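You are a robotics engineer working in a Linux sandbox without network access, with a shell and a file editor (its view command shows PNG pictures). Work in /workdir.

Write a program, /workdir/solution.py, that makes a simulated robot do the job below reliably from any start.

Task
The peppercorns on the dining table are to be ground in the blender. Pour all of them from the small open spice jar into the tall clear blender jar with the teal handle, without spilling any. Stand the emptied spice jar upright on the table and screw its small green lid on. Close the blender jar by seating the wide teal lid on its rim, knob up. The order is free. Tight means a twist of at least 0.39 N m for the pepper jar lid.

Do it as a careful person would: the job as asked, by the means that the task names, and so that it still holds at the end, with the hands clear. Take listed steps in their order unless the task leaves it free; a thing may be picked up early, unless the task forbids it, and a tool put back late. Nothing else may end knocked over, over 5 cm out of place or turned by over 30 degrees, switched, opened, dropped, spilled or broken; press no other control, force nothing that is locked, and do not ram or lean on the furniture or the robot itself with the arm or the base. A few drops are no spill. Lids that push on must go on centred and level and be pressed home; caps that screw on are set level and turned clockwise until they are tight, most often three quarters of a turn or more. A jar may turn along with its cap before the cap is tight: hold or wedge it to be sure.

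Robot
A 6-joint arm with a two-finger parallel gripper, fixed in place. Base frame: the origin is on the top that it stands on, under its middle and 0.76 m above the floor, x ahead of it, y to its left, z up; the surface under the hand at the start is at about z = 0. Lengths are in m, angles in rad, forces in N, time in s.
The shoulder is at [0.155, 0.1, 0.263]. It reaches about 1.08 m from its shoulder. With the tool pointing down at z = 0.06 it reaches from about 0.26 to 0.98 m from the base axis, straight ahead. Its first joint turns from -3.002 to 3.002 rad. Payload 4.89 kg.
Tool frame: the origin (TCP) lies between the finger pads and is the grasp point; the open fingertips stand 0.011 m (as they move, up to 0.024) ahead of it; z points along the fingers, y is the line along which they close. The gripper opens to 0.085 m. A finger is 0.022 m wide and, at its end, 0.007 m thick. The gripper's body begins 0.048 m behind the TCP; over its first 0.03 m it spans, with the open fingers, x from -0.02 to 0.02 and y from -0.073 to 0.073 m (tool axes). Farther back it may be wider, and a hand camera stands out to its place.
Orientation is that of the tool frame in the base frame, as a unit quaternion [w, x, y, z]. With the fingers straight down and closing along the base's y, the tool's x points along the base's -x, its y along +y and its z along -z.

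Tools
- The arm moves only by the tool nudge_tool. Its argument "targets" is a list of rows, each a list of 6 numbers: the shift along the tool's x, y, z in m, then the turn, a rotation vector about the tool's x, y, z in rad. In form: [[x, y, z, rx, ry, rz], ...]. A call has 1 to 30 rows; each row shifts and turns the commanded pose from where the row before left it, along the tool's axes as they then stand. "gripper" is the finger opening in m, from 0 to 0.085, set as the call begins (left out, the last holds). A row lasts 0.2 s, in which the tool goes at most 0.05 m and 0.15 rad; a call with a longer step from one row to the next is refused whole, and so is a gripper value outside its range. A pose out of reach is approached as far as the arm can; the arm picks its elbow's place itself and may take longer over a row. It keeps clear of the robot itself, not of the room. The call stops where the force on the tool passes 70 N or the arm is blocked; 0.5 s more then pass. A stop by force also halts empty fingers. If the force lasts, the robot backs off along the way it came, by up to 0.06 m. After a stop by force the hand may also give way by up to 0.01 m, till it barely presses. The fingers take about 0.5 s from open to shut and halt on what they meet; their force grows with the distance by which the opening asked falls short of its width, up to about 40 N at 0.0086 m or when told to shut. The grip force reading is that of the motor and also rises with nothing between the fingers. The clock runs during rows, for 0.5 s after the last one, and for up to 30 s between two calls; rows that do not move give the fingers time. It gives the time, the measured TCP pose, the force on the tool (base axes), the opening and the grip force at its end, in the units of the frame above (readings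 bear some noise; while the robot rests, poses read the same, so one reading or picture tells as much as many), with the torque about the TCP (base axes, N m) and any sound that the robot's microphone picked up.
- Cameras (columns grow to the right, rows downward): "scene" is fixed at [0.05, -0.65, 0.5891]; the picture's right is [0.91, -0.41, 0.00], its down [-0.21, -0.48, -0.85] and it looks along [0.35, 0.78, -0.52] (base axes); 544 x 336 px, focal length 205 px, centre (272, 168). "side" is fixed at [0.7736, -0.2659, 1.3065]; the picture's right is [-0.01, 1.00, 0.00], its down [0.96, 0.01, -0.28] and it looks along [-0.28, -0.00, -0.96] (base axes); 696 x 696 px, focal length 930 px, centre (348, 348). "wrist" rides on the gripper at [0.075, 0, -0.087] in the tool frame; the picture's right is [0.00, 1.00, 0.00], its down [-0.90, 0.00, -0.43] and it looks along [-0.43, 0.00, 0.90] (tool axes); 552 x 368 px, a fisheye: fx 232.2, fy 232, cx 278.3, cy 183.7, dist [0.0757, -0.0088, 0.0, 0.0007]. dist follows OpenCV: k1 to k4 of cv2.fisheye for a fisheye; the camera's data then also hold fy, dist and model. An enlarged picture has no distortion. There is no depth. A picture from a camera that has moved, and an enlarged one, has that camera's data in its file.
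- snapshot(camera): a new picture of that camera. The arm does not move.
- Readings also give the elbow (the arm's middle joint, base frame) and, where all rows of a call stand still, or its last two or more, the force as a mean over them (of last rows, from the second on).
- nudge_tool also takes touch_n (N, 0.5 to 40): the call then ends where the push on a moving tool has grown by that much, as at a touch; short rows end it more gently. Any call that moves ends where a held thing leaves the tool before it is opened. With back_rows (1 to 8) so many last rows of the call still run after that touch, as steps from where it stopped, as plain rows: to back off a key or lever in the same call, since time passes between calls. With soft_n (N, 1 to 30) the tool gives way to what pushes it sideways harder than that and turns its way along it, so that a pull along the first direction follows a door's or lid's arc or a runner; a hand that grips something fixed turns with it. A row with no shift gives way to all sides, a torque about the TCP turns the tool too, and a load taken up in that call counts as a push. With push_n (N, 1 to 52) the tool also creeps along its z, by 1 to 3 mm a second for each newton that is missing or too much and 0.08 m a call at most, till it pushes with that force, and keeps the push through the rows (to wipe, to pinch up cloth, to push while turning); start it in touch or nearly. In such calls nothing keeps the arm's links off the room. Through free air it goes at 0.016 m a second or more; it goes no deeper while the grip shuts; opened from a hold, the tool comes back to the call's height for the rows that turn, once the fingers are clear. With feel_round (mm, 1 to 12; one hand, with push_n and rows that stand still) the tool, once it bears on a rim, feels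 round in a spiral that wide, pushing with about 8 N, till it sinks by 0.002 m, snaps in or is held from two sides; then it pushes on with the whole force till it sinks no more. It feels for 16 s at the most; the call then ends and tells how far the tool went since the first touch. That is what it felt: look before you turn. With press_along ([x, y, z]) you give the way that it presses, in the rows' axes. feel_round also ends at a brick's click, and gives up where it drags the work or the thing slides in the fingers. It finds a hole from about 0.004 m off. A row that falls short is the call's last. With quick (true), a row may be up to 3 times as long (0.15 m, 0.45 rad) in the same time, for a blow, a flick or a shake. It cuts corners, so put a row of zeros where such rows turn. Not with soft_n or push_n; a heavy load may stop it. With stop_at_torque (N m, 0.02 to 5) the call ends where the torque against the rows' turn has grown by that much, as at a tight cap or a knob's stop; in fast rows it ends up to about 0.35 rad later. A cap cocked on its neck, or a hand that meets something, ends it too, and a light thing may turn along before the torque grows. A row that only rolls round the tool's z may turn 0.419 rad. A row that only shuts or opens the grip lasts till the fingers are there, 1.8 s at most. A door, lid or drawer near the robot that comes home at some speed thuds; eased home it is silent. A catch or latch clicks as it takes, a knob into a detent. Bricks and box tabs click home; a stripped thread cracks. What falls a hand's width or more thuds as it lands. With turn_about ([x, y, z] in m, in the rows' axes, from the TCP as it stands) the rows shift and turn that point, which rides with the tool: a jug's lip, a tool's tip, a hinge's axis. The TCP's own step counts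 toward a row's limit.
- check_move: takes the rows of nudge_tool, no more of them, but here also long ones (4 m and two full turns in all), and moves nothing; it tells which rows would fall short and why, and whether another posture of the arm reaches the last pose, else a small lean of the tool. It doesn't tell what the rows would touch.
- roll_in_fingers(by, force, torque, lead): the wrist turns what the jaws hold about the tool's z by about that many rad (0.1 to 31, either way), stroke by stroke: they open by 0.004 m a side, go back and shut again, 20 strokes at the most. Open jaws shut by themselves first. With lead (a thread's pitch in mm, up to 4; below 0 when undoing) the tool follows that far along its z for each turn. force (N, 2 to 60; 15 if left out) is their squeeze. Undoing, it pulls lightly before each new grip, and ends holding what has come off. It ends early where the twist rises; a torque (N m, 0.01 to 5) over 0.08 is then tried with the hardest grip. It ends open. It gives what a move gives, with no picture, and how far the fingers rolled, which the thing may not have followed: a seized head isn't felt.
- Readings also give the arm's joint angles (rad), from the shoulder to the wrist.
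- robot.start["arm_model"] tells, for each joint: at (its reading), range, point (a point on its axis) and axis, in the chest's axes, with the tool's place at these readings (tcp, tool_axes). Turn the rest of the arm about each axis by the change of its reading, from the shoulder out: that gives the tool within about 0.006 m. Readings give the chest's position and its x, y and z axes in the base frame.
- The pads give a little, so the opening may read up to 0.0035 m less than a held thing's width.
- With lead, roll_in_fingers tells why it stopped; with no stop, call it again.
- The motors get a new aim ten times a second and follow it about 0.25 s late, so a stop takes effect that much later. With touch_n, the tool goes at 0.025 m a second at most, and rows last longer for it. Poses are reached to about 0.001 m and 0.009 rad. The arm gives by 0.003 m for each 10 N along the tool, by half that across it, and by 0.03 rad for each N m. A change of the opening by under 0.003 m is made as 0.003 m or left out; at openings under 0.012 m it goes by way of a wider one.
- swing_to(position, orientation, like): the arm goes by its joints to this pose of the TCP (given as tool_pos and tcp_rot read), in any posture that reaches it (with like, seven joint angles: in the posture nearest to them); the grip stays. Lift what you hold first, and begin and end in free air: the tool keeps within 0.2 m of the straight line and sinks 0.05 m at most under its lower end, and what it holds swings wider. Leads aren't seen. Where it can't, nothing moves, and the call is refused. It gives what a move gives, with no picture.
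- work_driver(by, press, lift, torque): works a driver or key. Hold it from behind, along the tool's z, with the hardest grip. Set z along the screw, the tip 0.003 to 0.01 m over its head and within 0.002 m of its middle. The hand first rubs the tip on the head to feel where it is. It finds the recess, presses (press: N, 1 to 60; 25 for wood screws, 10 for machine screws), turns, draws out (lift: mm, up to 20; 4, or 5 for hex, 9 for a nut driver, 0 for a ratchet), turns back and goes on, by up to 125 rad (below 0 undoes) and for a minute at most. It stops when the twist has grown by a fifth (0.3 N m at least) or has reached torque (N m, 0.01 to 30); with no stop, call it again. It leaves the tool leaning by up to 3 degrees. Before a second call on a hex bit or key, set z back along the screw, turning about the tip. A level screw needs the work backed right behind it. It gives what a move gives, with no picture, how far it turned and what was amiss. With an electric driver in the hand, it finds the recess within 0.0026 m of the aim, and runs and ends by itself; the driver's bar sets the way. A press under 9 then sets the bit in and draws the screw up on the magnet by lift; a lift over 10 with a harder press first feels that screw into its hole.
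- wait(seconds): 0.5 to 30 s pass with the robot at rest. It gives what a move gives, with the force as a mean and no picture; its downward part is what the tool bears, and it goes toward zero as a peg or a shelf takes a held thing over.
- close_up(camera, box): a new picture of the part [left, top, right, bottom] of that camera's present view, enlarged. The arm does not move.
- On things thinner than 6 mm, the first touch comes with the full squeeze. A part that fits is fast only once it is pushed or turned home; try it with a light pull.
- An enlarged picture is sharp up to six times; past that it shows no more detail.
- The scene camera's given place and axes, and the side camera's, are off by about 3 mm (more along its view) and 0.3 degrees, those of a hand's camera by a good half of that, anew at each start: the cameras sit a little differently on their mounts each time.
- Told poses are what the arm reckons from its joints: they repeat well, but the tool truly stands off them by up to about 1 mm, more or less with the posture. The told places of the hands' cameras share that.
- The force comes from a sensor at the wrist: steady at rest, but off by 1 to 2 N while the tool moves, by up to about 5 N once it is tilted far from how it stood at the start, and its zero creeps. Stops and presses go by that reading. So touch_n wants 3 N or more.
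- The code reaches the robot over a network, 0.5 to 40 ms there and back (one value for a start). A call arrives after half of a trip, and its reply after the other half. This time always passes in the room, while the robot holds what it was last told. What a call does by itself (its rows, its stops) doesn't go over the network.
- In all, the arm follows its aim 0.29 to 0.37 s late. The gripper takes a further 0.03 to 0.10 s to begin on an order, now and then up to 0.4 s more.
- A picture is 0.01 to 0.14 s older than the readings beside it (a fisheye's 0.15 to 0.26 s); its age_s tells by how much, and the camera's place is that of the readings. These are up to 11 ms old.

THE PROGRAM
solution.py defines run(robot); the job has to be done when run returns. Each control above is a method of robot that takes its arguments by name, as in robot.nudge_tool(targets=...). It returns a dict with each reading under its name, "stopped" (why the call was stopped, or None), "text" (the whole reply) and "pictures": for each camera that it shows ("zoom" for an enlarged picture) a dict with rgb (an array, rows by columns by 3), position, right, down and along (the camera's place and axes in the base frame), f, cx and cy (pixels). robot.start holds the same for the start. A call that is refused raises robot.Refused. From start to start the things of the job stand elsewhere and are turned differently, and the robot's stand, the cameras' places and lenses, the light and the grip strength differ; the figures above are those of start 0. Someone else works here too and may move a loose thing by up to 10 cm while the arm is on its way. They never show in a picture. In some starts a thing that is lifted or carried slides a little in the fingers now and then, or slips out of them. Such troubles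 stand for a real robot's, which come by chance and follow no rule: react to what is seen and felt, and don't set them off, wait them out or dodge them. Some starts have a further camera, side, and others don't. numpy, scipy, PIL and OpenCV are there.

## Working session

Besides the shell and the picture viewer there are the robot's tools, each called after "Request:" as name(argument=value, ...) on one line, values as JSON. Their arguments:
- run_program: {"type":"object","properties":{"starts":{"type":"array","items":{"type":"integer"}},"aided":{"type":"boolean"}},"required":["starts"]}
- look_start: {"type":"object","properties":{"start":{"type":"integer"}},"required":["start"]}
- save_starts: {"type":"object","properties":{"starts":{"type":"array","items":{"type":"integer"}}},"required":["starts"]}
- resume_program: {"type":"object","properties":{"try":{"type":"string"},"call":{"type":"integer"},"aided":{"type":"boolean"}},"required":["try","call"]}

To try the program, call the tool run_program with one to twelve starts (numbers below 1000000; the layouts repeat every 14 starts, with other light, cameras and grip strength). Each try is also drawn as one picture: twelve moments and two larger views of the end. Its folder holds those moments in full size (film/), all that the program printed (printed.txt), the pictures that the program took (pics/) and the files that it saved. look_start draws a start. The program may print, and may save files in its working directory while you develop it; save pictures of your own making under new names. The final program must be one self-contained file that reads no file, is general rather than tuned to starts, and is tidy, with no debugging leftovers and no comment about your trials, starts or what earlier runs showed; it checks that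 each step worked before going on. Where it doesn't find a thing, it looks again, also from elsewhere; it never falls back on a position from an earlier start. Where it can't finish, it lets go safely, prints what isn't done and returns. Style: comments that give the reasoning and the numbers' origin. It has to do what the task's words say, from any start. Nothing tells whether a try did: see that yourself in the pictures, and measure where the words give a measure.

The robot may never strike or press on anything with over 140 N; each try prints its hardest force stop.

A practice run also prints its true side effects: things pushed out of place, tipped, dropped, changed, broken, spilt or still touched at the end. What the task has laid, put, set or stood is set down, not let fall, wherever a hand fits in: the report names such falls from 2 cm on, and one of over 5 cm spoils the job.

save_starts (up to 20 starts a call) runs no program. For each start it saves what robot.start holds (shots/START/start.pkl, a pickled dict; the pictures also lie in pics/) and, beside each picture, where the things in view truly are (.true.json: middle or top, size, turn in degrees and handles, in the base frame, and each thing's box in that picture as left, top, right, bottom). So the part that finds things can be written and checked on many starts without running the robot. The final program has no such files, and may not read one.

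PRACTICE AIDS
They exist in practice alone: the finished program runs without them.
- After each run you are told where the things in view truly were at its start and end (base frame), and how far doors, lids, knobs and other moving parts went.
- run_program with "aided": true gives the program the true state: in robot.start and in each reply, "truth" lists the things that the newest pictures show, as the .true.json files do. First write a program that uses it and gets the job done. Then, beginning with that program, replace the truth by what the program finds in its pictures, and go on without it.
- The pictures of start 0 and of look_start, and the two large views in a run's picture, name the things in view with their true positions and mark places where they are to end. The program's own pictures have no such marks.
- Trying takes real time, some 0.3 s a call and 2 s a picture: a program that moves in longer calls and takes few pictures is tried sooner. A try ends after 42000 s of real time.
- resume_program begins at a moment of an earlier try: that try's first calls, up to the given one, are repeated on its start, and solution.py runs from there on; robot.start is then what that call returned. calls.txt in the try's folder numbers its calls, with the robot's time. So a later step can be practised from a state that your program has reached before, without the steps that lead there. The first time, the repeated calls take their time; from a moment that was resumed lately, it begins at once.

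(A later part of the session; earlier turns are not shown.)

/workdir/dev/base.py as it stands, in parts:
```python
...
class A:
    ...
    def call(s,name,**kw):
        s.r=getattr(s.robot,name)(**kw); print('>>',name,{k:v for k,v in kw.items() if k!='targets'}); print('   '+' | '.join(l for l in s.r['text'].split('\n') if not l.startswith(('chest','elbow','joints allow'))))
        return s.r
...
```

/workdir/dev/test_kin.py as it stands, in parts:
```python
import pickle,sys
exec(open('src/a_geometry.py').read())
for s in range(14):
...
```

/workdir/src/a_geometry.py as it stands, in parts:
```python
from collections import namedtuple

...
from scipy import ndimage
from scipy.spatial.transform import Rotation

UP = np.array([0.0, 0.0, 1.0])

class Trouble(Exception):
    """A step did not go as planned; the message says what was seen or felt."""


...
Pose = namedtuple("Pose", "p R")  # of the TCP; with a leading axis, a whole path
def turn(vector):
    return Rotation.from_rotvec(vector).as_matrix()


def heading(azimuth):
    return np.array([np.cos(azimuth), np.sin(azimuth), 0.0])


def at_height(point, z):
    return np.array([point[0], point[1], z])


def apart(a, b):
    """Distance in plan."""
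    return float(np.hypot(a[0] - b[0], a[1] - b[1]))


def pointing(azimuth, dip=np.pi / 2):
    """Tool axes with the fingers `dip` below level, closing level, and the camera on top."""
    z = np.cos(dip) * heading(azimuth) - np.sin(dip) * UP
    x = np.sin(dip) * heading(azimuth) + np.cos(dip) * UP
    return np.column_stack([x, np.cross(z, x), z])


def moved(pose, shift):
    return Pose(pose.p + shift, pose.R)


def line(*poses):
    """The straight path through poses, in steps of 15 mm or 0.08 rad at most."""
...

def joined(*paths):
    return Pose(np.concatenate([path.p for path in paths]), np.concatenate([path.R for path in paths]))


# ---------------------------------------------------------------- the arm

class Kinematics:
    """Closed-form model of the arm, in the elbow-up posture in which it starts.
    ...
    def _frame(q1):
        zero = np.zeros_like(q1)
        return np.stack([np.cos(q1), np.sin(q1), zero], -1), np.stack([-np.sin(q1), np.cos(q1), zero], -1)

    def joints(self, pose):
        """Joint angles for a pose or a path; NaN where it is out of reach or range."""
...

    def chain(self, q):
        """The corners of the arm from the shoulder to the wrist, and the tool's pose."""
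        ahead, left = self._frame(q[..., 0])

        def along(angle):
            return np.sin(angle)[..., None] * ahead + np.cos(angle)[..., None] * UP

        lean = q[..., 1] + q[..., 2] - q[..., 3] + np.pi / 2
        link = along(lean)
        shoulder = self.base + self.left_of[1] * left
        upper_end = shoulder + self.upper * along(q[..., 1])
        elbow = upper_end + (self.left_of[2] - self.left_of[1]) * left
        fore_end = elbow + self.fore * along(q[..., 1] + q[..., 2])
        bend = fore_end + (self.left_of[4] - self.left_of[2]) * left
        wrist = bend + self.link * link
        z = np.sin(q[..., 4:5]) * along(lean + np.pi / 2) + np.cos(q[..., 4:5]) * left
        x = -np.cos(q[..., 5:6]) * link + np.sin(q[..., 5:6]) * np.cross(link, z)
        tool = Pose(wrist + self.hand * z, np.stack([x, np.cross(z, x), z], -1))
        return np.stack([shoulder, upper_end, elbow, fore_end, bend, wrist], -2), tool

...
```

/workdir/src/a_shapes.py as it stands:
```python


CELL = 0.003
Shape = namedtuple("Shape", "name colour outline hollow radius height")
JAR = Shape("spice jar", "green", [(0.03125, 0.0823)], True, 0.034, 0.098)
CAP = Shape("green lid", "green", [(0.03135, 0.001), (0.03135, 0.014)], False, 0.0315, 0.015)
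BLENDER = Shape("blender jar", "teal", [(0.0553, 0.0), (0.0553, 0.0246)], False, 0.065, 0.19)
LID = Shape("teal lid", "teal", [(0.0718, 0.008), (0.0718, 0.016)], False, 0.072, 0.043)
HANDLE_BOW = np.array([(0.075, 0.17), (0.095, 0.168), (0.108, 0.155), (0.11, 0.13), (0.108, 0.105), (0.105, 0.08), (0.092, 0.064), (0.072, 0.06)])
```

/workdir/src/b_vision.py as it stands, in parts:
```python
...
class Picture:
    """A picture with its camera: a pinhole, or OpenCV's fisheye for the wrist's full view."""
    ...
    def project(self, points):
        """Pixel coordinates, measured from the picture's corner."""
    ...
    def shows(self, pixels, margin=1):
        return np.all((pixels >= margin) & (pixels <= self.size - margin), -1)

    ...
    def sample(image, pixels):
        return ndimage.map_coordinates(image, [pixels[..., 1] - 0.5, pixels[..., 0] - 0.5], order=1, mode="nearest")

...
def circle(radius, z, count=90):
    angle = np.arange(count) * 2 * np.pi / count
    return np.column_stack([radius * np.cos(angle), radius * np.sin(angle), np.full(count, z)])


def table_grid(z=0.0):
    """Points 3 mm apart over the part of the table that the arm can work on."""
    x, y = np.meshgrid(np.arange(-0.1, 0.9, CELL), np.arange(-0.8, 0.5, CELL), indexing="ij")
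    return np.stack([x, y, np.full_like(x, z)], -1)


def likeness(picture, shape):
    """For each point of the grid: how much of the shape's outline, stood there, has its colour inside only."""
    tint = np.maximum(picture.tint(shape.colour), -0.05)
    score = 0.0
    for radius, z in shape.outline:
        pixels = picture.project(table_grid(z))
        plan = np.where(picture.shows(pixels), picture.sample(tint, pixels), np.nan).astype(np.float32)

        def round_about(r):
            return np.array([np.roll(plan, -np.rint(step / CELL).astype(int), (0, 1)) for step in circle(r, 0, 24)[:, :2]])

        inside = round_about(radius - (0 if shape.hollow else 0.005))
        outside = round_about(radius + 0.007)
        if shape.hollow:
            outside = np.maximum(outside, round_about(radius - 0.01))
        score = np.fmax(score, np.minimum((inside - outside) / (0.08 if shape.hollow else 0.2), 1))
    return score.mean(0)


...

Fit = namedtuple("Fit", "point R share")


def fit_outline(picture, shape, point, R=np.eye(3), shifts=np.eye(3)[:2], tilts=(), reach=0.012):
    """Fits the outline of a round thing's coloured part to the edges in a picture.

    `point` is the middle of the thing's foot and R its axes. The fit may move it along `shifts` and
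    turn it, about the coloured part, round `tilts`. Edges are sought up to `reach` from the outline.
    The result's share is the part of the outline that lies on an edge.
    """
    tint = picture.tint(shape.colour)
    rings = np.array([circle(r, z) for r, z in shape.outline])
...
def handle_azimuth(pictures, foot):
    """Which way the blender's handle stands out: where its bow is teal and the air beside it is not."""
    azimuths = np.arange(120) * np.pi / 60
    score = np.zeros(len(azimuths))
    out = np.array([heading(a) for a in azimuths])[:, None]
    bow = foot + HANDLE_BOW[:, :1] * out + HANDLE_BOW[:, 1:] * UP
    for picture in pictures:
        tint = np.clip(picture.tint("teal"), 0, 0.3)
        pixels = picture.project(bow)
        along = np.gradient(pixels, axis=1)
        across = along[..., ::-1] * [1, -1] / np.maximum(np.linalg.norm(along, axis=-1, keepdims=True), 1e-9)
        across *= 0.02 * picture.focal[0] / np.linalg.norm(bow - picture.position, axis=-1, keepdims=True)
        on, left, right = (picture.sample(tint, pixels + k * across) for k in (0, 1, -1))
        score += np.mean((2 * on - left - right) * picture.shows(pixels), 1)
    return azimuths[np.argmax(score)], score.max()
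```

```bash
cd /workdir; rm src/a_shapes.py
python - <<'E'
s=open('src/a_geometry.py').read()
head,rest=s.split('class Trouble(Exception):')
open('src/a_geometry.py','w').write('\n\nclass Trouble(Exception):'+rest)
open('src/0_head.py','w').write('''"""Pours the peppercorns into the blender, screws the spice jar shut and puts the blender's lid on.

Things are found by colour and measured by fitting their round outlines in enlarged pictures. Moves
are chosen among candidates by the room that a model of the arm has. Each step looks again before
it touches anything and checks its result; after a mishap the table is surveyed anew.
"""
'''+head+'''
# ---------------------------------------------------------------- the things

# Sizes in m, as measured in enlarged pictures. `outline` lists the circles (radius, height) that
# bound the coloured part: the ring on the glass jar's neck, the blender's foot, a lid's disc.
Shape = namedtuple("Shape", "name colour outline hollow radius height")
JAR = Shape("spice jar", "green", ((0.03135, 0.0822),), True, 0.034, 0.098)
CAP = Shape("green lid", "green", ((0.0315, 0.001), (0.0313, 0.0137)), False, 0.0315, 0.015)
BLENDER = Shape("blender jar", "teal", ((0.0553, 0.0), (0.0555, 0.027)), False, 0.065, 0.19)
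LID = Shape("teal lid", "teal", ((0.0717, 0.008), (0.0719, 0.016)), False, 0.072, 0.043)

# The middle line of the blender's handle: (distance from the jar's axis, height).
HANDLE_BOW = np.array([(0.075, 0.17), (0.095, 0.168), (0.108, 0.155), (0.11, 0.13),
                       (0.108, 0.105), (0.105, 0.08), (0.092, 0.064), (0.072, 0.06)])
NECK_RADIUS = 0.027  # inside the spice jar's mouth
CAP_SINK = 0.009  # how far the green lid slips over the neck before its thread takes
PLUG_DEPTH = 0.008  # how far the teal lid's plug goes into the blender

# The pads close on the thing's axis at `height`, `ahead` of the TCP. The jar is held above its
# middle, on the straight wall; a lid with the fingertips 3 mm or more clear of what is under them.
Grasp = namedtuple("Grasp", "height ahead opening width")
GRASPS = {
    JAR: Grasp(0.0565, 0.003, 0.085, 0.068),
    CAP: Grasp(0.009, 0.012, 0.079, 0.062),
    LID: Grasp(0.036, 0.012, 0.06, 0.035),
}
''')
s=open('src/b_vision.py').read()
s=s.replace('''def table_grid(z=0.0):
    """Points 3 mm apart over''','''CELL = 0.003  # about one pixel of a camera that shows the whole table


def table_grid(z=0.0):
    """A grid over''')
old=s[s.index('def likeness('):s.index('Fit = namedtuple')]
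new='''def plan_view(picture, image, z=0.0):
    """An image of the picture's size, laid out on the grid at height z; NaN where it shows nothing."""
    pixels = picture.project(table_grid(z))
    return np.where(picture.shows(pixels), picture.sample(image, pixels), np.nan).astype(np.float32)


def round_about(plan, radius):
    """For each point of the grid, the values at 24 points on a circle round it."""
    return np.array([np.roll(plan, -np.rint(step / CELL).astype(int), (0, 1)) for step in circle(radius, 0, 24)[:, :2]])


def likeness(picture, shape):
    """For each point of the grid: the part of the shape's outline, stood there, where its colour ends."""
    tint = np.maximum(picture.tint(shape.colour), -0.05)  # grey against wood is not to count
    score = 0.0
    for radius, z in shape.outline:
        plan = plan_view(picture, tint, z)
        outside = round_about(plan, radius + 0.007)
        if shape.hollow:  # the ring is thinner than a pixel, so it shows only a third of its colour
            step = (round_about(plan, radius) - np.maximum(outside, round_about(plan, radius - 0.01))) / 0.08
        else:
            step = (round_about(plan, radius - 0.005) - outside) / 0.2
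        score = np.fmax(score, np.minimum(step, 1))
    return score.mean(0)


def likely_places(pictures, shape):
    """The places on the table where the pictures, taken together, look like the shape; the best first."""
    score = sum(ndimage.maximum_filter(likeness(picture, shape) ** 2, 3) for picture in pictures)
    score = ndimage.gaussian_filter(score, 1)
    peaks = (score == ndimage.maximum_filter(score, 21)) & (score > 0.1)
    return table_grid()[peaks][np.argsort(-score[peaks])]


'''
s=s.replace(old,new)
s=s.replace('''    score = np.zeros(len(azimuths))
    out =''','''    score = 0.0
    out =''').replace('''    return azimuths[np.argmax(score)], score.max()
''','''    return azimuths[np.argmax(score)] if score.max() > 0.25 else None  # a bow in plain view gives 0.3 to 0.6


def peppercorns_in(picture, foot):
    """Whether a picture from above shows peppercorns on the jar's floor: pale spots 4 to 5 mm wide."""
    x, y = np.meshgrid(*[np.arange(-0.04, 0.04, 0.0005)] * 2)
    pixels = picture.project(foot + np.stack([x, y, np.full_like(x, 0.007)], -1))
    light = np.log(picture.sample(picture.rgb[..., 1], pixels) + 10)
    spots = ndimage.gaussian_filter(light, 2) - ndimage.grey_opening(ndimage.gaussian_filter(light, 2), size=15)
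    round_spots = np.min([ndimage.gaussian_filter(light, 2) - np.roll(ndimage.gaussian_filter(light, 2), np.rint(step).astype(int), (0, 1))
                          for step in circle(6, 0, 8)[:, :2]], 0)
    return float(round_spots[np.hypot(x, y) < 0.029].max()), float(spots[np.hypot(x, y) < 0.029].max())
''')
open('src/b_vision.py','w').write(s)
E
cat > src/c_arm.py <<'E'


# ---------------------------------------------------------------- the robot

ROW_TIME = 0.2
GIVE = 0.0003  # m for each N along the tool, from the robot's description


class Arm:
    """The robot's controls, in terms of poses in the base frame."""

    def __init__(self, robot):
        self.robot, self.reading = robot, robot.start
        self.first_pose = self.pose
        self.cameras = {name: Picture(data) for name, data in robot.start["pictures"].items()}
        self.settled = True

    @property
    def pose(self):
        w, x, y, z = self.reading["tcp_rot"]
        return Pose(np.array(self.reading["tool_pos"]), Rotation.from_quat([x, y, z, w]).as_matrix())

    @property
    def opening(self):
        return self.reading["gripper_width"]

    @property
    def force(self):
        return np.array(self.reading["wrist_force"])

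    @property
    def torque(self):
        return np.array(self.reading["ft_torque"])

    def nudge(self, rows, **options):
        """Runs rows, 30 to a call. Returns whether the touch or the twist that was asked for came."""
        for first in range(0, len(rows), 30):
            self.reading = self.robot.nudge_tool(targets=np.asarray(rows[first:first + 30], float).tolist(), **options)
            self.settled = False
            stopped = self.reading["stopped"]
            if stopped and "asked" in stopped:
                return True
            if stopped:
                raise Trouble(f"the arm stopped: {stopped}")
        return False

    def follow(self, path, speed=0.22, spin=0.7, **options):
        """Goes along a path that begins where the tool is, at up to `speed` m/s and `spin` rad/s."""
        turns = Rotation.from_matrix(path.R)
        times = np.maximum(np.linalg.norm(np.diff(path.p, axis=0), axis=1) / speed,
                           (turns[:-1].inv() * turns[1:]).magnitude() / spin)
        times = np.concatenate([[0], np.cumsum(times + 1e-6)])
        at = np.linspace(0, times[-1], int(times[-1] / ROW_TIME) + 2)
        p, R = np.column_stack([np.interp(at, times, axis) for axis in path.p.T]), Slerp(times, turns)(at)
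        rows = np.hstack([R[:-1].inv().apply(np.diff(p, axis=0)), (R[:-1].inv() * R[1:]).as_rotvec()])
        touched = self.nudge(rows, **options)
        if not touched and np.linalg.norm(self.pose.p - path.p[-1]) > 0.012:
            raise Trouble("the arm fell short of its aim")
        return touched

    def go(self, *poses, **options):
        return self.follow(line(self.pose, *poses), **options)

    def lower(self, depth, speed=0.015):
        """Goes straight down until a light touch; 4 N is just over what the moving sensor can tell."""
        return self.go(moved(self.pose, -depth * UP), speed=speed, touch_n=4)

    def grip(self, opening):
        self.nudge(np.zeros((3, 6)), gripper=opening)

    def wait(self, seconds=0.5):
        self.reading = self.robot.wait(seconds=seconds)
        self.settled = True

    def settle(self):
        """The arm follows 0.37 s late and the fisheye's picture is 0.26 s old: more than a call's last 0.5 s."""
        if not self.settled:
            self.wait()

    def snapshot(self, camera):
        self.settle()
        return Picture(self.robot.snapshot(camera=camera)["pictures"][camera])

    def close_up(self, camera, points, margin):
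        """An enlarged picture of the points and `margin` m round them; None if they are out of view."""
        self.settle()
        lens = self.cameras[camera]
        if camera == "wrist":  # it rides on the tool, so its first picture serves for any pose
            points = self.first_pose.p + (points - self.pose.p) @ self.pose.R @ self.first_pose.R.T
        pixels = lens.project(points)
        if lens.shows(pixels).mean() < 0.8:
            return None
        middle = (pixels.min(0) + pixels.max(0)) / 2
        half = np.ptp(pixels, axis=0).max() / 2 + margin * lens.focal[0] / np.linalg.norm(points.mean(0) - lens.position)
        box = np.clip([middle - half - 2, middle + half + 2], 0, lens.size).astype(int)
        return Picture(self.robot.close_up(camera=camera, box=box.ravel().tolist())["pictures"]["zoom"])
E
sed -i 's/^from scipy.spatial.transform import Rotation$/from scipy.spatial.transform import Rotation, Slerp/' src/0_head.py
cat > src/d_room.py <<'E'


# ---------------------------------------------------------------- room to move

Held = namedtuple("Held", "shape foot dip")  # its foot in the tool frame; the tool's dip when it is upright

# The robot's mounting plate (two corners) and the post on it (x, y, radius, top), as the scene camera shows them.
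PLATE = np.array([(-0.12, -0.21, 0.07), (0.152, 0.135, 0.1)])
POST = (-0.085, -0.167, 0.035, 2.0)
AMPLE, ENOUGH = 0.025, 0.006  # gaps in m: one that is worth no detour, and one just over the errors of measuring


def axis_in_tool(dip):
    """The upright, in the axes of a tool that points `dip` below level."""
    return np.array([np.cos(dip), 0.0, -np.sin(dip)])


def hand_balls(opening, held):
    """Balls (x, y, z, radius) that cover the hand and its load, in the tool frame.

    The fingers, knuckles and camera are where the robot's description puts them.
    """
    side, tip = opening / 2, fingertips(opening)
    finger = [(0.005, side + 0.004, tip - 0.006, 0.007), (-0.005, side + 0.004, tip - 0.006, 0.007),
              (0, side + 0.006, tip - 0.022, 0.013), (0, side + 0.012, tip - 0.045, 0.017),
              (0, max(side + 0.012, 0.045), -0.063, 0.021), (0, 0.03, -0.09, 0.028)]
    body = [(0, 0, -0.068, 0.022), (0, 0, -0.11, 0.04), (0, 0, -0.15, 0.045), (0, 0, -0.19, 0.045),
            (0.082, 0, -0.1, 0.03), (0.045, 0, -0.12, 0.025), (-0.048, 0, -0.105, 0.022)]
    balls = [np.array(finger), np.array(finger) * [1, -1, 1, 1], np.array(body)]
    if held:
        upright = pointing(0, held.dip)
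        for z in np.arange(0.009, held.shape.height, 0.04):
            rim = held.foot + circle(held.shape.radius - 0.008, z, 20) @ upright
            balls.append(np.column_stack([rim, np.full(len(rim), 0.009)]))
    return np.vstack(balls)


def fingertips(opening):
    """How far the fingertips stand ahead of the TCP; they swing forward as they close."""
    return np.interp(opening, [0.033, 0.045, 0.062, 0.085], [0.023, 0.0217, 0.018, 0.011])


def arm_balls(corners):
    """Centres and radii of balls along the arm, from the shoulder's housing to the wrist."""
    shoulder, upper_end, elbow, fore_end, bend, wrist = np.moveaxis(corners, -2, 0)
    centres = [shoulder + t * (upper_end - shoulder) for t in (0, 0.2, 0.4, 0.6, 0.8, 1)]
    centres += [elbow + t * (fore_end - elbow) for t in (0, 0.2, 0.4, 0.6, 0.8, 1)]
    centres += [bend, (bend + wrist) / 2, wrist]
    return np.stack(centres, -2), np.array([0.087, 0.075] + [0.065] * 5 + [0.05] * 4 + [0.06] * 4)


def gap(kinematics, path, balls, columns):
    """The smallest gap along a path to the table, the robot and upright columns (x, y, radius, top).

    It is -1 where the arm cannot follow: out of reach, or past the end of a joint.
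    """
    q = kinematics.joints(path)
    if np.isnan(q).any() or np.abs(np.diff(q, axis=0)).max(initial=0) > 0.5:
        return -1.0
    arm, arm_radii = arm_balls(kinematics.chain(q)[0])
    hand = path.p[:, None] + balls[:, :3] @ np.swapaxes(path.R, 1, 2)
    centres, radii = np.concatenate([arm, hand], 1), np.concatenate([arm_radii, balls[:, 3]])
    x, y, z = (centres[..., i, None] for i in range(3))
    beside = np.maximum(np.hypot(x - columns[:, 0], y - columns[:, 1]) - columns[:, 2], 0)
    to_columns = np.hypot(beside, np.maximum(z - columns[:, 3], 0)).min(-1) - radii
    to_table = centres[..., 2] - radii + AMPLE - 0.005  # its height is known exactly, so 5 mm is ample
    to_plate = np.linalg.norm(hand - np.clip(hand, *PLATE), axis=-1) - balls[:, 3]
    to_upper_arm = np.linalg.norm(hand[:, :, None] - arm[:, None, :6], axis=-1) - arm_radii[:6] - balls[:, 3:]
    return float(min(to_columns.min(), to_table.min(), to_plate.min(), to_upper_arm.min()))
E
```

```text
(no output)
```

```bash
cd /workdir; python - <<'E'
s=open('src/a_geometry.py').read()
s=s[:s.index('    def chain(self, q):')]+'''    def corners(self, q):
        """Where the arm bends, from the shoulder to the wrist."""
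        ahead, left = self._frame(q[..., 0])

        def along(angle):
            return np.sin(angle)[..., None] * ahead + np.cos(angle)[..., None] * UP

        shoulder = self.base + self.left_of[1] * left
        upper_end = shoulder + self.upper * along(q[..., 1])
        elbow = upper_end + (self.left_of[2] - self.left_of[1]) * left
        fore_end = elbow + self.fore * along(q[..., 1] + q[..., 2])
        bend = fore_end + (self.left_of[4] - self.left_of[2]) * left
        wrist = bend + self.link * along(q[..., 1] + q[..., 2] - q[..., 3] + np.pi / 2)
        return shoulder, upper_end, elbow, fore_end, bend, wrist
'''
old=s[s.index('def joined('):s.index('# ---------------------------------------------------------------- the arm')]
s=s.replace(old,'''def pose_at(path, index):
    return Pose(path.p[index], path.R[index])


''')
open('src/a_geometry.py','w').write(s)
s=open('src/d_room.py').read()
s=s.replace("np.moveaxis(corners, -2, 0)","corners").replace("kinematics.chain(q)[0]","kinematics.corners(q)")
s+='''

def routes(start, goal):
    """Paths from pose to pose, the short ones first. They keep a load upright if both poses do."""
    yield line(start, goal)
    half_turn = turn(Rotation.from_matrix(goal.R @ start.R.T).as_rotvec() / 2)
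    for bulge, other_way, height in itertools.product((0, 0.15), (0, np.pi), (0, 0.17, 0.28, 0.4)):
        height = max(height, start.p[2], goal.p[2])
        middle = at_height((start.p + goal.p) / 2, 0)
        middle += bulge * middle / np.linalg.norm(middle)  # round the robot's own body
        yield line(start, Pose(at_height(start.p, height), start.R),
                   Pose(at_height(middle, height), turn(other_way * UP) @ half_turn @ start.R),
                   Pose(at_height(goal.p, height), goal.R), goal)
'''
open('src/d_room.py','w').write(s)
s=open('src/0_head.py').read()
s=s.replace('from collections','import contextlib\nimport itertools\nfrom collections')
s=s.replace('''LID = Shape(''','''CLOSED_JAR = Shape("closed spice jar", "green", ((0.03135, 0.0822), (0.0313, 0.101)), False, 0.034, 0.102)
LID = Shape(''')
open('src/0_head.py','w').write(s)
E
cat > src/e_table.py <<'E'


# ---------------------------------------------------------------- what stands where

def outline_points(shape, foot, R=np.eye(3)):
    return foot + np.vstack([circle(r, z, 16) for r, z in shape.outline]) @ R.T


class Table:
    """Where the things were last seen. Its methods look with the cameras and never move the arm."""

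    def __init__(self, arm):
        self.arm = arm
        self.cameras = [name for name in ("wrist", "scene", "side") if name in arm.cameras]  # most exact first
        self.places = {}  # the middle of each standing thing's foot
        self.handle = None  # its azimuth, once seen
        self.clutter = np.zeros((0, 4))
        self.wood = np.zeros(table_grid().shape[:2], bool)

    def snapshots(self):
        return [self.arm.snapshot(camera) for camera in self.cameras]

    def measure(self, shape, guess, camera="wrist"):
        """The foot of the thing if it stands upright within 15 mm of the guess, else None.

        The outline's size gives its distance, and so a height that tells it from a look-alike.
        """
        picture = self.arm.close_up(camera, outline_points(shape, guess), 0.018)
        if picture is None:
            return None
        fit = fit_outline(picture, shape, guess)
        slack = 0.006 + 0.02 * np.linalg.norm(guess - picture.position)  # the camera's mount, and 2% of size
        return fit.point if fit.share > 0.55 and abs(fit.point[2] - guess[2]) < slack else None

    def confirm(self, shape, guess):
        for camera in self.cameras:
            foot = self.measure(shape, guess, camera)
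            if foot is not None:
                self.places[shape] = at_height(foot, guess[2])
                return True
        return False

    def locate(self, shape, pictures=None):
        """Whether the thing is in sight: at its last place, or else wherever on the table it has gone."""
        if shape in self.places and self.confirm(shape, self.places[shape]):
            return True
        pictures = pictures or self.snapshots()
        others = [foot for other, foot in self.places.items() if other != shape]
        guesses = [guess for guess in likely_places(pictures, shape) if all(apart(guess, foot) > 0.04 for foot in others)]
        found = any(self.confirm(shape, guess) for guess in guesses[:4])
        if found and shape == BLENDER:
            self.handle = handle_azimuth(pictures, self.places[shape])
        return found

    def survey(self, shapes):
        """Locates the things and maps the rest of the table. Returns those that are not in sight."""
        pictures = self.snapshots()
        missing = [shape for shape in shapes if not self.locate(shape, pictures)]
        if self.handle is None and BLENDER in self.places:
            self.handle = handle_azimuth(pictures, self.places[BLENDER])

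        # What one camera cannot see behind a tall thing or for glare, another shows as wood.
        grid = table_grid()
        wood = np.any([plan_view(picture, picture.tint("brown")) > 0.08 for picture in pictures], 0)
        for shape, foot in self.places.items():
            wood |= np.linalg.norm(grid[..., :2] - foot[:2], axis=-1) < shape.radius + 0.015
        islands = ndimage.binary_opening(ndimage.binary_fill_holes(wood | self.wood) & ~wood, iterations=3)
        self.wood = (wood | self.wood) & ~islands
        teal = np.any([plan_view(picture, picture.tint("teal")) > 0.15 for picture in pictures], 0)
        outlines = cv2.findContours(islands.astype(np.uint8), cv2.RETR_EXTERNAL, cv2.CHAIN_APPROX_NONE)[0]
        clutter = []
        for outline in outlines:
            cells = outline[::4, 0, 1], outline[::4, 0, 0]
            top = 0.09 if teal[cells].mean() > 0.3 else 0.028  # a teal mug; or a plate or a spoon
            clutter += [(x, y, 0.004, top) for x, y, _ in grid[cells]]
        self.clutter = np.array(clutter).reshape(-1, 4)
        return missing

    def columns(self, but=()):
        """Everything on the table, as upright columns (x, y, radius, top)."""
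        columns = [POST]
        for shape, foot in self.places.items():
            if shape not in but:
                columns.append((*foot[:2], shape.radius, foot[2] + shape.height))
            if shape == BLENDER and self.handle is None:
                columns.append((*foot[:2], 0.122, 0.18))
            elif shape == BLENDER:
                columns += [(*(foot + out * heading(self.handle))[:2], 0.014, 0.18) for out in (0.085, 0.108)]
        return np.vstack([columns, self.clutter])

    def free_spots(self, shape, near):
        """Bare places for a thing, close to `near` and with room for the hand round them; the best first."""
        grid = table_grid()
        room = ndimage.distance_transform_edt(self.wood) * CELL
        for other, foot in self.places.items():
            berth = 0.15 if other == BLENDER else other.radius  # its handle, and the camera's swing at its height
            room = np.minimum(room, np.linalg.norm(grid[..., :2] - foot[:2], axis=-1) - berth)
        room -= shape.radius
        score = np.minimum(room, 0.045) - 0.6 * np.linalg.norm(grid[..., :2] - near[:2], axis=-1)
        score[room < 0.008] = -np.inf
        spots = []
        while len(spots) < 4 and np.isfinite(score.max()):
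            spots.append(grid[np.unravel_index(np.argmax(score), score.shape)])
            score[np.linalg.norm(grid - spots[-1], axis=-1) < 0.035] = -np.inf
        return spots
E
sed -i 's/shifts=np.eye(3)\[:2\], tilts=(), reach=0.012/shifts=np.eye(3), tilts=(), reach=0.015/' src/b_vision.py
cat > src/f_hand.py <<'E'


# ---------------------------------------------------------------- moving, taking and setting down

AZIMUTHS = np.arange(24) * np.pi / 12
DOWN = np.pi / 2

# Poses (x, y, z, azimuth) from which the wrist camera overlooks the arm's half of the table.
LOOKOUTS = [(0.38, -0.22, 0.48, 2.3), (0.5, -0.42, 0.4, 2.3), (0.5, 0.1, 0.42, -2.6), (0.62, -0.2, 0.4, 3.1)]

Option = namedtuple("Option", "path choice penalty")


class Hand:
    """Moves the tool clear of everything on the table, and takes, carries and sets down things."""

    def __init__(self, robot):
        self.arm = Arm(robot)
        self.table = Table(self.arm)
        self.kinematics = Kinematics(robot.start)
        self.held = None

    def gap(self, path, but=(), opening=None, held=None):
        balls = hand_balls(opening or self.arm.opening, held or self.held)
        return gap(self.kinematics, path, balls, self.table.columns(but))

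    def route(self, goal):
        """The shortest path to a pose that has as much room as its ends; None if no path has enough."""
        ends = min(self.gap(line(pose)) for pose in (self.arm.pose, goal))
        best, best_gap = None, min(ENOUGH, self.gap(line(self.arm.pose)) - 0.001)
        for path in routes(self.arm.pose, goal):
            room = self.gap(path)
            if room > max(best_gap, -0.5):
                best, best_gap = path, room
                if room > min(AMPLE, ends - 0.002):
                    break
        return best

    def travel(self, path):
        """An open jar is carried at 0.15 m/s, so that its contents stay at rest."""
        self.arm.follow(path, speed=0.15 if self.held else 0.22)

    def start_on(self, options, purpose, but=(), opening=None):
        """Goes to the start of the option that has most room for the least travel, and returns its choice."""
        q = self.kinematics.joints(self.arm.pose)
        ranked = []
        for option in options:
            room = self.gap(option.path, but, opening)
            if room > ENOUGH:
                travel = np.nansum(np.abs(self.kinematics.joints(pose_at(option.path, 0)) - q))
                ranked.append((0.1 * travel + option.penalty - 3 * min(room / AMPLE, 1), option))
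        for _, option in sorted(ranked, key=lambda entry: entry[0]):
            path = self.route(pose_at(option.path, 0))
            if path is not None:
                self.travel(path)
                return option.choice
        raise Trouble(f"there is no room to {purpose}")

    def lookouts(self):
        """Goes from lookout to lookout; each turn of a loop over this finds the hand at another."""
        for x, y, z, azimuth in LOOKOUTS:
            path = self.route(Pose(np.array([x, y, z]), pointing(azimuth, self.held.dip if self.held else DOWN)))
            if path is not None:
                self.travel(path)
                yield

    def survey(self, shapes):
        """Locates the things from here, and from elsewhere as long as one is missing."""
        for _ in itertools.chain([None], self.lookouts()):
            shapes = self.table.survey(shapes)
            if not shapes:
                return
        raise Trouble("no camera shows the " + " or the ".join(shape.name for shape in shapes))

    def has_moved(self, shape):
        """Looks for a thing again; whether it has moved too far for what was planned round it."""
        before, here = self.table.places[shape], self.arm.pose
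        if not self.table.locate(shape):
            self.survey([shape])
            path = self.route(here)
            if path is None:
                return True
            self.travel(path)
        return apart(before, self.table.places[shape]) > 0.015

    def reach(self, shape, options, purpose, but=(), opening=None):
        """Like start_on, for options that depend on where a thing is: they are made anew if it has moved."""
        for _ in range(4):
            choice = self.start_on(options(), purpose, but, opening)
            if not self.has_moved(shape):
                return choice
        raise Trouble(f"the {shape.name} does not stay in one place")

    def carrying(self, foot, azimuth, held=None):
        """The tool's pose when the held thing stands upright with its foot there."""
        held = held or self.held
        R = pointing(azimuth, held.dip)
        return Pose(foot - R @ held.foot, R)

    def inspect_load(self):
        """Measures how the thing sits in the fingers, where it can slide, or swing about their line."""
        (shape, foot, dip), pose = self.held, self.arm.pose
        if abs(self.arm.opening - GRASPS[shape].width) > 0.006:
            raise Trouble(f"the {shape.name} is not in the fingers")
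        foot, R = pose.p + pose.R @ foot, pose.R @ pointing(0, dip).T
        picture = self.arm.close_up("wrist", outline_points(shape, foot, R), 0.018)
        fit = picture and fit_outline(picture, shape, foot, R, tilts=[pose.R[:, 1]])
        if not fit or fit.share < 0.45:
            raise Trouble(f"the {shape.name} does not sit in the fingers as it was taken")
        pose = self.arm.pose
        axis = fit.R[:, 2] @ pose.R
        self.held = Held(shape, (fit.point - pose.p) @ pose.R, np.arctan2(-axis[2], axis[0]))

    @staticmethod
    def ideal_hold(shape, dip):
        grasp = GRASPS[shape]
        return Held(shape, [0, 0, grasp.ahead] - grasp.height * axis_in_tool(dip), dip)

    def pick_up(self, shape, dips):
        """Takes a thing with the tool at one of the dips, the first if there is room, and lifts it clear."""
        arm, places, grasp = self.arm, self.table.places, GRASPS[shape]

        def pose(azimuth, dip, back=0.0):
            at = self.carrying(places[shape], azimuth, self.ideal_hold(shape, dip))
            return moved(at, -back * at.R[:, 2])

        def options():
            return [Option(line(pose(azimuth, dip, 0.08), pose(azimuth, dip)), (azimuth, dip), 0.8 * rank)
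                    for azimuth in AZIMUTHS for rank, dip in enumerate(dips)]

        arm.grip(grasp.opening)
        azimuth, dip = self.reach(shape, options, f"take the {shape.name}", but=[shape])
        arm.go(pose(azimuth, dip, 0.055), pose(azimuth, dip), speed=0.08)
        foot = self.table.measure(shape, places[shape])
        if foot is None or apart(foot, places[shape]) > 0.005:
            arm.go(pose(azimuth, dip, 0.08), speed=0.08)
            raise Trouble(f"the {shape.name} is no longer between the fingers")
        arm.grip(0.0)
        if abs(arm.opening - grasp.width) > 0.006:
            raise Trouble(f"the fingers closed to {arm.opening:.3f} m on the {shape.name}")
        self.held = self.ideal_hold(shape, dip)
        del places[shape]

        # Up from the table, after a step aside if the thing lies under the edge of the robot's plate.
        lifted = moved(arm.pose, 0.012 * UP)
        asides = [np.zeros(3)] + [0.05 * heading(azimuth) for azimuth in AZIMUTHS[::2]]
        ways = [(lifted, moved(lifted, aside), moved(lifted, aside + 0.1 * UP)) for aside in asides]
        arm.go(*max(ways, key=lambda way: min(self.gap(line(*way)), 0.015)), speed=0.1)
        self.inspect_load()

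    def let_go(self, shape):
        """Opens the fingers and draws them back the way they came."""
        self.held = None
        self.arm.grip(GRASPS[shape].opening)
        self.arm.go(moved(self.arm.pose, -0.08 * self.arm.pose.R[:, 2]), speed=0.1)

    def set_down(self, near):
        """Stands the held thing on bare table, as close to `near` as there is room."""
        shape = self.held.shape

        def way(spot, azimuth):
            down = self.carrying(spot, azimuth)
            return line(moved(down, 0.05 * UP), down, moved(down, -0.08 * down.R[:, 2]))

        options = [Option(way(spot, azimuth), (spot, azimuth), 0.7 * rank)
                   for rank, spot in enumerate(self.table.free_spots(shape, near)) for azimuth in AZIMUTHS]
        spot, azimuth = self.start_on(options, f"set down the {shape.name}", opening=GRASPS[shape].opening)
        self.inspect_load()
        self.arm.go(self.carrying(spot + 0.012 * UP, azimuth), speed=0.08)
        if not self.arm.lower(0.03):
            raise Trouble(f"the {shape.name} does not meet the table")
        self.table.places[shape] = spot
        self.let_go(shape)
E
cat > src/g_job.py <<'E'


# ---------------------------------------------------------------- the job

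# The jar is taken from the side, which leaves its mouth free; a 30 degree dip keeps the wrist above
# the crockery. Rolled by 2.95 rad while the dip is taken out, its mouth points 148 degrees from up.
JAR_DIP, FULL_ROLL = np.radians(30), 2.95
POUR_HEIGHT = 0.3  # of the TCP: the lip stays 6 to 8 cm over the rim, and the camera clears it when it swings under
RUN_DOWN = 5.0  # rad of the last joint's 6.1; the thread needs about three quarters of a turn
TIGHT = 0.39
PRESS = 52  # N, the most that push_n gives


class Job:
    def __init__(self, robot):
        self.hand = Hand(robot)
        self.arm, self.table, self.places = self.hand.arm, self.hand.table, self.hand.table.places
        self.things = [LID, CAP, JAR, BLENDER]  # the plainest first: a place that is taken is no candidate
        self.taken_from = None
        self.poured = False

    def pick_up(self, shape, dips):
        self.hand.pick_up(shape, dips)
        self.taken_from = self.arm.pose.p

    # ---- the peppercorns

    def pouring(self, azimuth, side):
        """The path that tips the jar over with the lowest point of its lip above the blender's middle."""
        held = self.hand.held
        axis = axis_in_tool(held.dip)
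        rolls = np.linspace(0.01, FULL_ROLL, 45)
        R = np.array([pointing(azimuth, held.dip * max(1 - roll / 2.6, 0)) @ turn([0, 0, side * roll]) for roll in rolls])
        axes = R @ axis
        tipping = axes * [1, 1, 0] / np.linalg.norm(axes[:, :2], axis=1, keepdims=True)
        lip = R @ (held.foot + JAR.height * axis) + NECK_RADIUS * axes[:, 2:] * tipping
        # The stream arcs on by about 35 mm before it lands, so the lip stays half of that short.
        p = self.places[BLENDER] - 0.017 * tipping - lip
        p[:, 2] = POUR_HEIGHT
        return Pose(p, R)

    def pour(self):
        def options():
            return [Option(self.pouring(azimuth, side), (azimuth, side), 0) for azimuth in AZIMUTHS for side in (1, -1)]

        choice = self.hand.reach(BLENDER, options, "pour")
        self.hand.inspect_load()
        path = self.pouring(*choice)
        self.arm.go(pose_at(path, 0), speed=0.08)
        self.arm.follow(path, spin=0.35)  # slowly, for a thin stream
        self.arm.wait(1.5)
        self.poured = True
        self.arm.follow(Pose(path.p[::-1], path.R[::-1]))

    def jar_is_empty(self):
        """Looks straight down into the standing jar."""
        def options():
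            over = self.places[JAR] + 0.17 * UP
            return [Option(line(Pose(over - 0.075 * heading(azimuth), pointing(azimuth))), None, 0) for azimuth in AZIMUTHS]

        self.hand.reach(JAR, options, "look into the spice jar")
        foot = self.places[JAR]
        picture = self.arm.close_up("wrist", foot + circle(JAR.radius, 0), 0.01)
        return peppercorns_in(picture, foot)[0] < 0.4

    def empty_jar(self):
        if self.poured and self.jar_is_empty():
            return
        self.pick_up(JAR, [JAR_DIP])
        self.pour()
        self.hand.set_down(self.taken_from)
        if not self.jar_is_empty():
            raise Trouble("peppercorns are left in the spice jar")

    # ---- the green lid

    def seat_cap(self):
        """Slips the held lid over the neck, which it clears by less than a millimetre.

        Lid and jar are measured by the same camera from the same pose, so the error of its mount
        drops out. What is left is the arm's own; a lid that lands on the rim is lifted and tried again.
        """
        hand, arm = self.hand, self.arm

        def beside(azimuth):  # the camera right over the jar, the lid out of its sight line
            return hand.carrying(self.places[JAR] + 0.115 * UP - 0.07 * heading(azimuth), azimuth)

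        def options():
            rim = self.places[JAR] + JAR.height * UP
            turning = [[hand.carrying(rim, azimuth - angle) for angle in np.linspace(0, RUN_DOWN, 4)] for azimuth in AZIMUTHS]
            return [Option(line(beside(azimuth), *poses), azimuth, 0) for azimuth, poses in zip(AZIMUTHS, turning)]

        for _ in range(4):
            azimuth = hand.reach(JAR, options, "screw on the green lid", but=[JAR])
            hand.inspect_load()
            foot = self.table.measure(JAR, self.places[JAR])
            if foot is None:
                continue
            rim = foot + JAR.height * UP
            arm.go(hand.carrying(rim + 0.017 * UP, azimuth), hand.carrying(rim + 0.004 * UP, azimuth), speed=0.08)
            for _ in range(4):
                touched = arm.go(hand.carrying(rim + 0.002 * UP, azimuth), hand.carrying(rim - (CAP_SINK + 0.006) * UP, azimuth),
                                 speed=0.01, touch_n=4)
                off = arm.pose.p + arm.pose.R @ hand.held.foot - rim
                note("tap", touched, off * 1000, arm.force, arm.torque)
                if touched and off[2] < -CAP_SINK / 2:
                    return
                arm.go(moved(arm.pose, 0.004 * UP))
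            arm.go(moved(arm.pose, 0.02 * UP))
        raise Trouble("the green lid does not go over the neck")

    def run_down(self):
        """Turns the seated lid clockwise; the push keeps the light jar from turning along."""
        foot, down = self.hand.held.foot, -axis_in_tool(self.hand.held.dip)
        self.hand.held = None  # from here on, lifting it would lift the jar
        self.things = [LID, CLOSED_JAR, BLENDER]
        self.places[CLOSED_JAR] = self.places.pop(JAR)
        self.arm.nudge(np.zeros((4, 6)), push_n=18)
        q0 = self.arm.reading["joint angles"][-1]
        stop = self.arm.nudge([[0, 0, 0, *(RUN_DOWN / 30 * down)]] * 30 if abs(down[2]) > 2 else [[0, 0, 0, *(RUN_DOWN / 36 * down)]] * 36,
                              push_n=18, stop_at_torque=0.15, turn_about=foot.tolist())
        note("run down", stop, self.arm.reading["joint angles"][-1] - q0, self.arm.force, self.arm.torque)
        self.hand.let_go(CAP)

    def tighten(self):
        """Turns the lid with the fingertips pressed on its top.

        The one hand has to hold the jar as well, and does so by pressing it on the table, whose
        friction holds about 0.01 N m for each N. A lid held by its rim would slide up under that push.
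        """
        hand, arm = self.hand, self.arm
        opening = 0.04  # the fingertips' outer corners lie 29 mm from the middle, just on the lid

        def over(foot, azimuth, height):
            return Pose(at_height(foot, CLOSED_JAR.height + fingertips(opening) + height), pointing(azimuth))

        def options():
            foot = self.places[CLOSED_JAR]
            return [Option(line(*[over(foot, azimuth + angle, 0.05) for angle in (-np.pi, -np.pi / 2, 0)],
                                *[over(foot, azimuth - angle, 0) for angle in (0, np.pi / 2, np.pi)]), azimuth, 0)
                    for azimuth in AZIMUTHS]

        for _ in range(4):
            # Two looks from opposite sides cancel the error of the camera's mount.
            azimuth = hand.reach(CLOSED_JAR, options, "tighten the green lid", but=[CLOSED_JAR])
            first = self.places[CLOSED_JAR]
            arm.go(over(first, azimuth - np.pi / 2, 0.05), over(first, azimuth, 0.05))
            second = self.table.measure(CLOSED_JAR, first)
            note("looks", first, second)
            if second is None or apart(first, second) > 0.012:
                continue
            arm.go(over((first + second) / 2, azimuth, 0.008), speed=0.08, gripper=opening)
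            if not arm.lower(0.016):
                raise Trouble("the fingertips do not meet the green lid")
            note("touch", arm.pose.p, arm.force, arm.torque)
            arm.nudge(np.zeros((8, 6)), push_n=PRESS)
            q0 = arm.reading["joint angles"][-1]
            note("pressed", arm.pose.p, arm.force, arm.torque)
            tight = arm.nudge([[0, 0, 0, 0, 0, 0.1]] * 30, push_n=PRESS, stop_at_torque=0.47)
            note("tighten", tight, arm.reading["joint angles"][-1] - q0, arm.force, arm.torque, arm.opening)
            clear = moved(arm.pose, 0.06 * UP)
            with contextlib.suppress(Trouble):  # the unloaded fingers spring together, which reads as a lost load
                arm.go(moved(arm.pose, 0.03 * UP), speed=0.08)
            arm.go(clear, gripper=GRASPS[CAP].opening)
            if tight:
                return
        raise Trouble("the green lid does not come tight")

    def close_jar(self):
        if CAP in self.things:
            self.pick_up(CAP, [DOWN])
            self.seat_cap()
            self.run_down()
        self.tighten()

    # ---- the teal lid

    def lid_ways(self, held):
        """Ways onto the blender, from a pose beside it where the camera sees its foot past the lid."""
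        options = []
        for azimuth, side in itertools.product(AZIMUTHS, (1, -1)):
            over = self.hand.carrying(self.places[BLENDER] + (BLENDER.height + 0.035) * UP, azimuth, held)
            options.append(Option(line(moved(over, 0.2 * side * over.R[:, 1]), over), (azimuth, side), 0))
        return options

    def close_blender(self):
        hand, arm = self.hand, self.arm
        # Near the robot only a leaning tool keeps the shoulder off the blender.
        holds = [hand.ideal_hold(LID, np.radians(dip)) for dip in (90, 72, 55)]
        dips = [hold.dip for hold in holds
                if any(hand.gap(way.path, [LID], GRASPS[LID].width, hold) > 2 * ENOUGH for way in self.lid_ways(hold))]
        self.pick_up(LID, dips)
        for _ in range(4):
            azimuth, side = hand.reach(BLENDER, lambda: self.lid_ways(hand.held), "put on the teal lid")
            view = arm.pose
            hand.inspect_load()
            foot = self.table.measure(BLENDER, self.places[BLENDER])
            if foot is None:
                continue
            rim = foot + BLENDER.height * UP
            arm.go(hand.carrying(rim + 0.035 * UP, azimuth), speed=0.15)
            arm.go(hand.carrying(rim + 0.006 * UP, azimuth), speed=0.08)
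            touched = arm.lower(0.03)
            off = arm.pose.p + arm.pose.R @ hand.held.foot - rim
            note("lid", touched, off * 1000, arm.force, arm.torque)
            if touched and abs(off[2] + PLUG_DEPTH) < PLUG_DEPTH / 2:
                break
            arm.go(moved(arm.pose, 0.04 * UP), speed=0.08)
        else:
            raise Trouble("the teal lid does not go into the rim")
        arm.go(moved(arm.pose, -0.003 * UP))
        note("lid pressed", arm.force, arm.torque)
        self.places[LID] = at_height(rim, BLENDER.height - PLUG_DEPTH)
        hand.let_go(LID)

    # ---- mishaps

    def recover(self):
        """Frees the hand, then finds everything anew."""
        hand, arm = self.hand, self.arm
        if hand.held and arm.opening < GRASPS[hand.held.shape].width - 0.01:
            hand.held = None
        if hand.held:
            arm.go(moved(arm.pose, 0.03 * UP), speed=0.08)
            hand.set_down(self.taken_from)
        arm.grip(0.085)
        arm.go(moved(arm.pose, -0.05 * arm.pose.R[:, 2]), speed=0.1)
        next(hand.lookouts(), None)
        hand.survey(self.things)

    def attempt(self, step):
        for count in range(5):
            try:
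                if count:
                    self.recover()
                step()
                return True
            except (Trouble, self.arm.robot.Refused) as trouble:
                print(f"Trouble: {trouble}.")
        return False


def run(robot):
    job = Job(robot)
    if job.attempt(lambda: job.hand.survey(job.things)) and job.attempt(job.empty_jar):
        job.attempt(job.close_jar)
        job.attempt(job.close_blender)
    next(job.hand.lookouts(), None)
E
cat > dev/debug.py <<'E'


# ======== dev layer
import time, pickle, traceback, os
np.set_printoptions(precision=4, suppress=True, linewidth=220)
_log = []
def note(*a):
    with open('log.txt', 'a') as f: print('NOTE', *[np.round(x, 4) if isinstance(x, (np.ndarray, float)) else x for x in a], file=f)
def _w(*a):
    with open('log.txt', 'a') as f: print(*a, file=f)
class _Robot:
    def __init__(s, robot):
        s._r = robot; s.start = robot.start; s.Refused = robot.Refused; s.n = 0; s.last = robot.start
    def __getattr__(s, name):
        fn = getattr(s._r, name)
        def call(**kw):
            s.n += 1
            r = fn(**kw)
            k = {a: b for a, b in kw.items() if a != 'targets'}
            if 'targets' in kw: k['n'] = len(kw['targets'])
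            if name in ('snapshot', 'close_up'):
                _w(s.n, name, k)
                s.pic = list(r['pictures'].values())[-1] if name == 'close_up' else r['pictures'][kw['camera']]
                if r.get('truth'): _w('   TRUTH', [(t['name'], t.get('centre', t.get('top')), t.get('tilt')) for t in r['truth'] if 'pepper' in t['name'] or 'blender' in t['name']])
            else:
                _w(s.n, 't=%.1f' % r['clock'], name, k, 'p', r['tool_pos'], 'F', r['wrist_force'], 'T', r['ft_torque'], 'w', r['gripper_width'], 'q', np.round(r['joint angles'], 2), r.get('stopped') or '',
                   *[l for l in r['text'].split('\n') if 'reach' in l or 'sound' in l or 'heard' in l or 'short' in l], *[f'{a}={r[a]}' for a in r if a not in _KNOWN])
            s.last = r
            return r
        return call
_KNOWN = {'clock', 'tool_pos', 'tcp_rot', 'wrist_force', 'ft_torque', 'gripper_width', 'grasp_force', 'joint angles', 'mean force', 'stopped', 'text', 'pictures', 'elbow', 'chest position', 'chest axes', 'truth'}
_fit = fit_outline
def fit_outline(picture, shape, point, *a, **k):
    f = _fit(picture, shape, point, *a, **k)
    _w('   FIT', shape.name, 'guess', point, '->', f.point, 'tilt %.1f' % np.degrees(np.arccos(min(1, f.R[2, 2]))), 'share %.2f' % f.share)
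    im = picture.rgb.astype(np.uint8)[:, :, ::-1].copy()
    for r, z in shape.outline:
        for u, v in picture.project(f.point + circle(r, z, 40) @ f.R.T): cv2.circle(im, (int(u), int(v)), 1, (0, 0, 255), -1)
    cv2.imwrite('f%03d.jpg' % _rob.n, im)
    pickle.dump((_rob.pic, tuple(shape), point, a, k), open('f%03d.pkl' % _rob.n, 'wb'))
    return f
_pep = peppercorns_in
def peppercorns_in(picture, foot):
    r = _pep(picture, foot); _w('NOTE pepper', r); pickle.dump((_rob.pic, foot), open('pep%03d.pkl' % _rob.n, 'wb')); return r
_start_on = Hand.start_on
def _so(self, options, purpose, but=(), opening=None):
    c = _start_on(self, options, purpose, but, opening)
    g = [self.gap(o.path, but, opening) for o in options]
    _w('NOTE chose', purpose, c, 'gap %.3f' % [x for x, o in zip(g, options) if o.choice is c][0], 'feasible', sum(x > ENOUGH for x in g), 'of', len(g)); return c
Hand.start_on = _so
_init = Trouble.__init__
def _ti(self, *a): _w('NOTE TROUBLE', *a); Exception.__init__(self, *a)
Trouble.__init__ = _ti
_run = run
def run(robot):
    global _rob
    _rob = _Robot(robot); t = time.time()
    try: _run(_rob)
    except Exception:
        _w(traceback.format_exc()); print(traceback.format_exc()[-600:])
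    _w('NOTE end calls', _rob.n, 'real', int(time.time() - t))
E
cat > mk.sh <<'E'
#!/bin/sh
cd /workdir; if [ "$1" = final ]; then cat src/*.py > solution.py; else cat src/*.py dev/debug.py $1 > solution.py; fi; python -m pyflakes solution.py 2>/dev/null; python -c "import ast;ast.parse(open('solution.py').read())"; wc -l solution.py
E
chmod +x mk.sh; ./mk.sh
```

```text
1100 solution.py
```

Request:
run_program(starts=[2])

```text
start 2: the program ran to its end; ended at 133 s after 99 calls; force stops 0; side effects: none; picture: runs/008_start2/film.png
truly, at the start (base frame, m): pepper jar middle [0.431, -0.342, 0.049], turned 171.0 degrees; blender jar middle [0.358, 0.029, 0.095], turned 64.0 degrees; dining table top [0.339, -0.297, 0.0], turned 135.0 degrees; blender lid middle [0.217, -0.285, 0.022], turned 68.0 degrees; blender jar rim top [0.347, 0.006, 0.19], turned 64.0 degrees
truly, at the end (base frame, m): pepper jar middle [0.432, -0.347, 0.049], turned 145.0 degrees; blender jar middle [0.358, 0.029, 0.095], turned 64.0 degrees; dining table top [0.339, -0.297, 0.0], turned 135.0 degrees; blender lid middle [0.347, 0.007, 0.204], turned 113.0 degrees; blender jar rim top [0.347, 0.006, 0.19], turned 64.0 degrees; pepper jar lid middle [0.432, -0.347, 0.094], turned -15.0 degrees
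```

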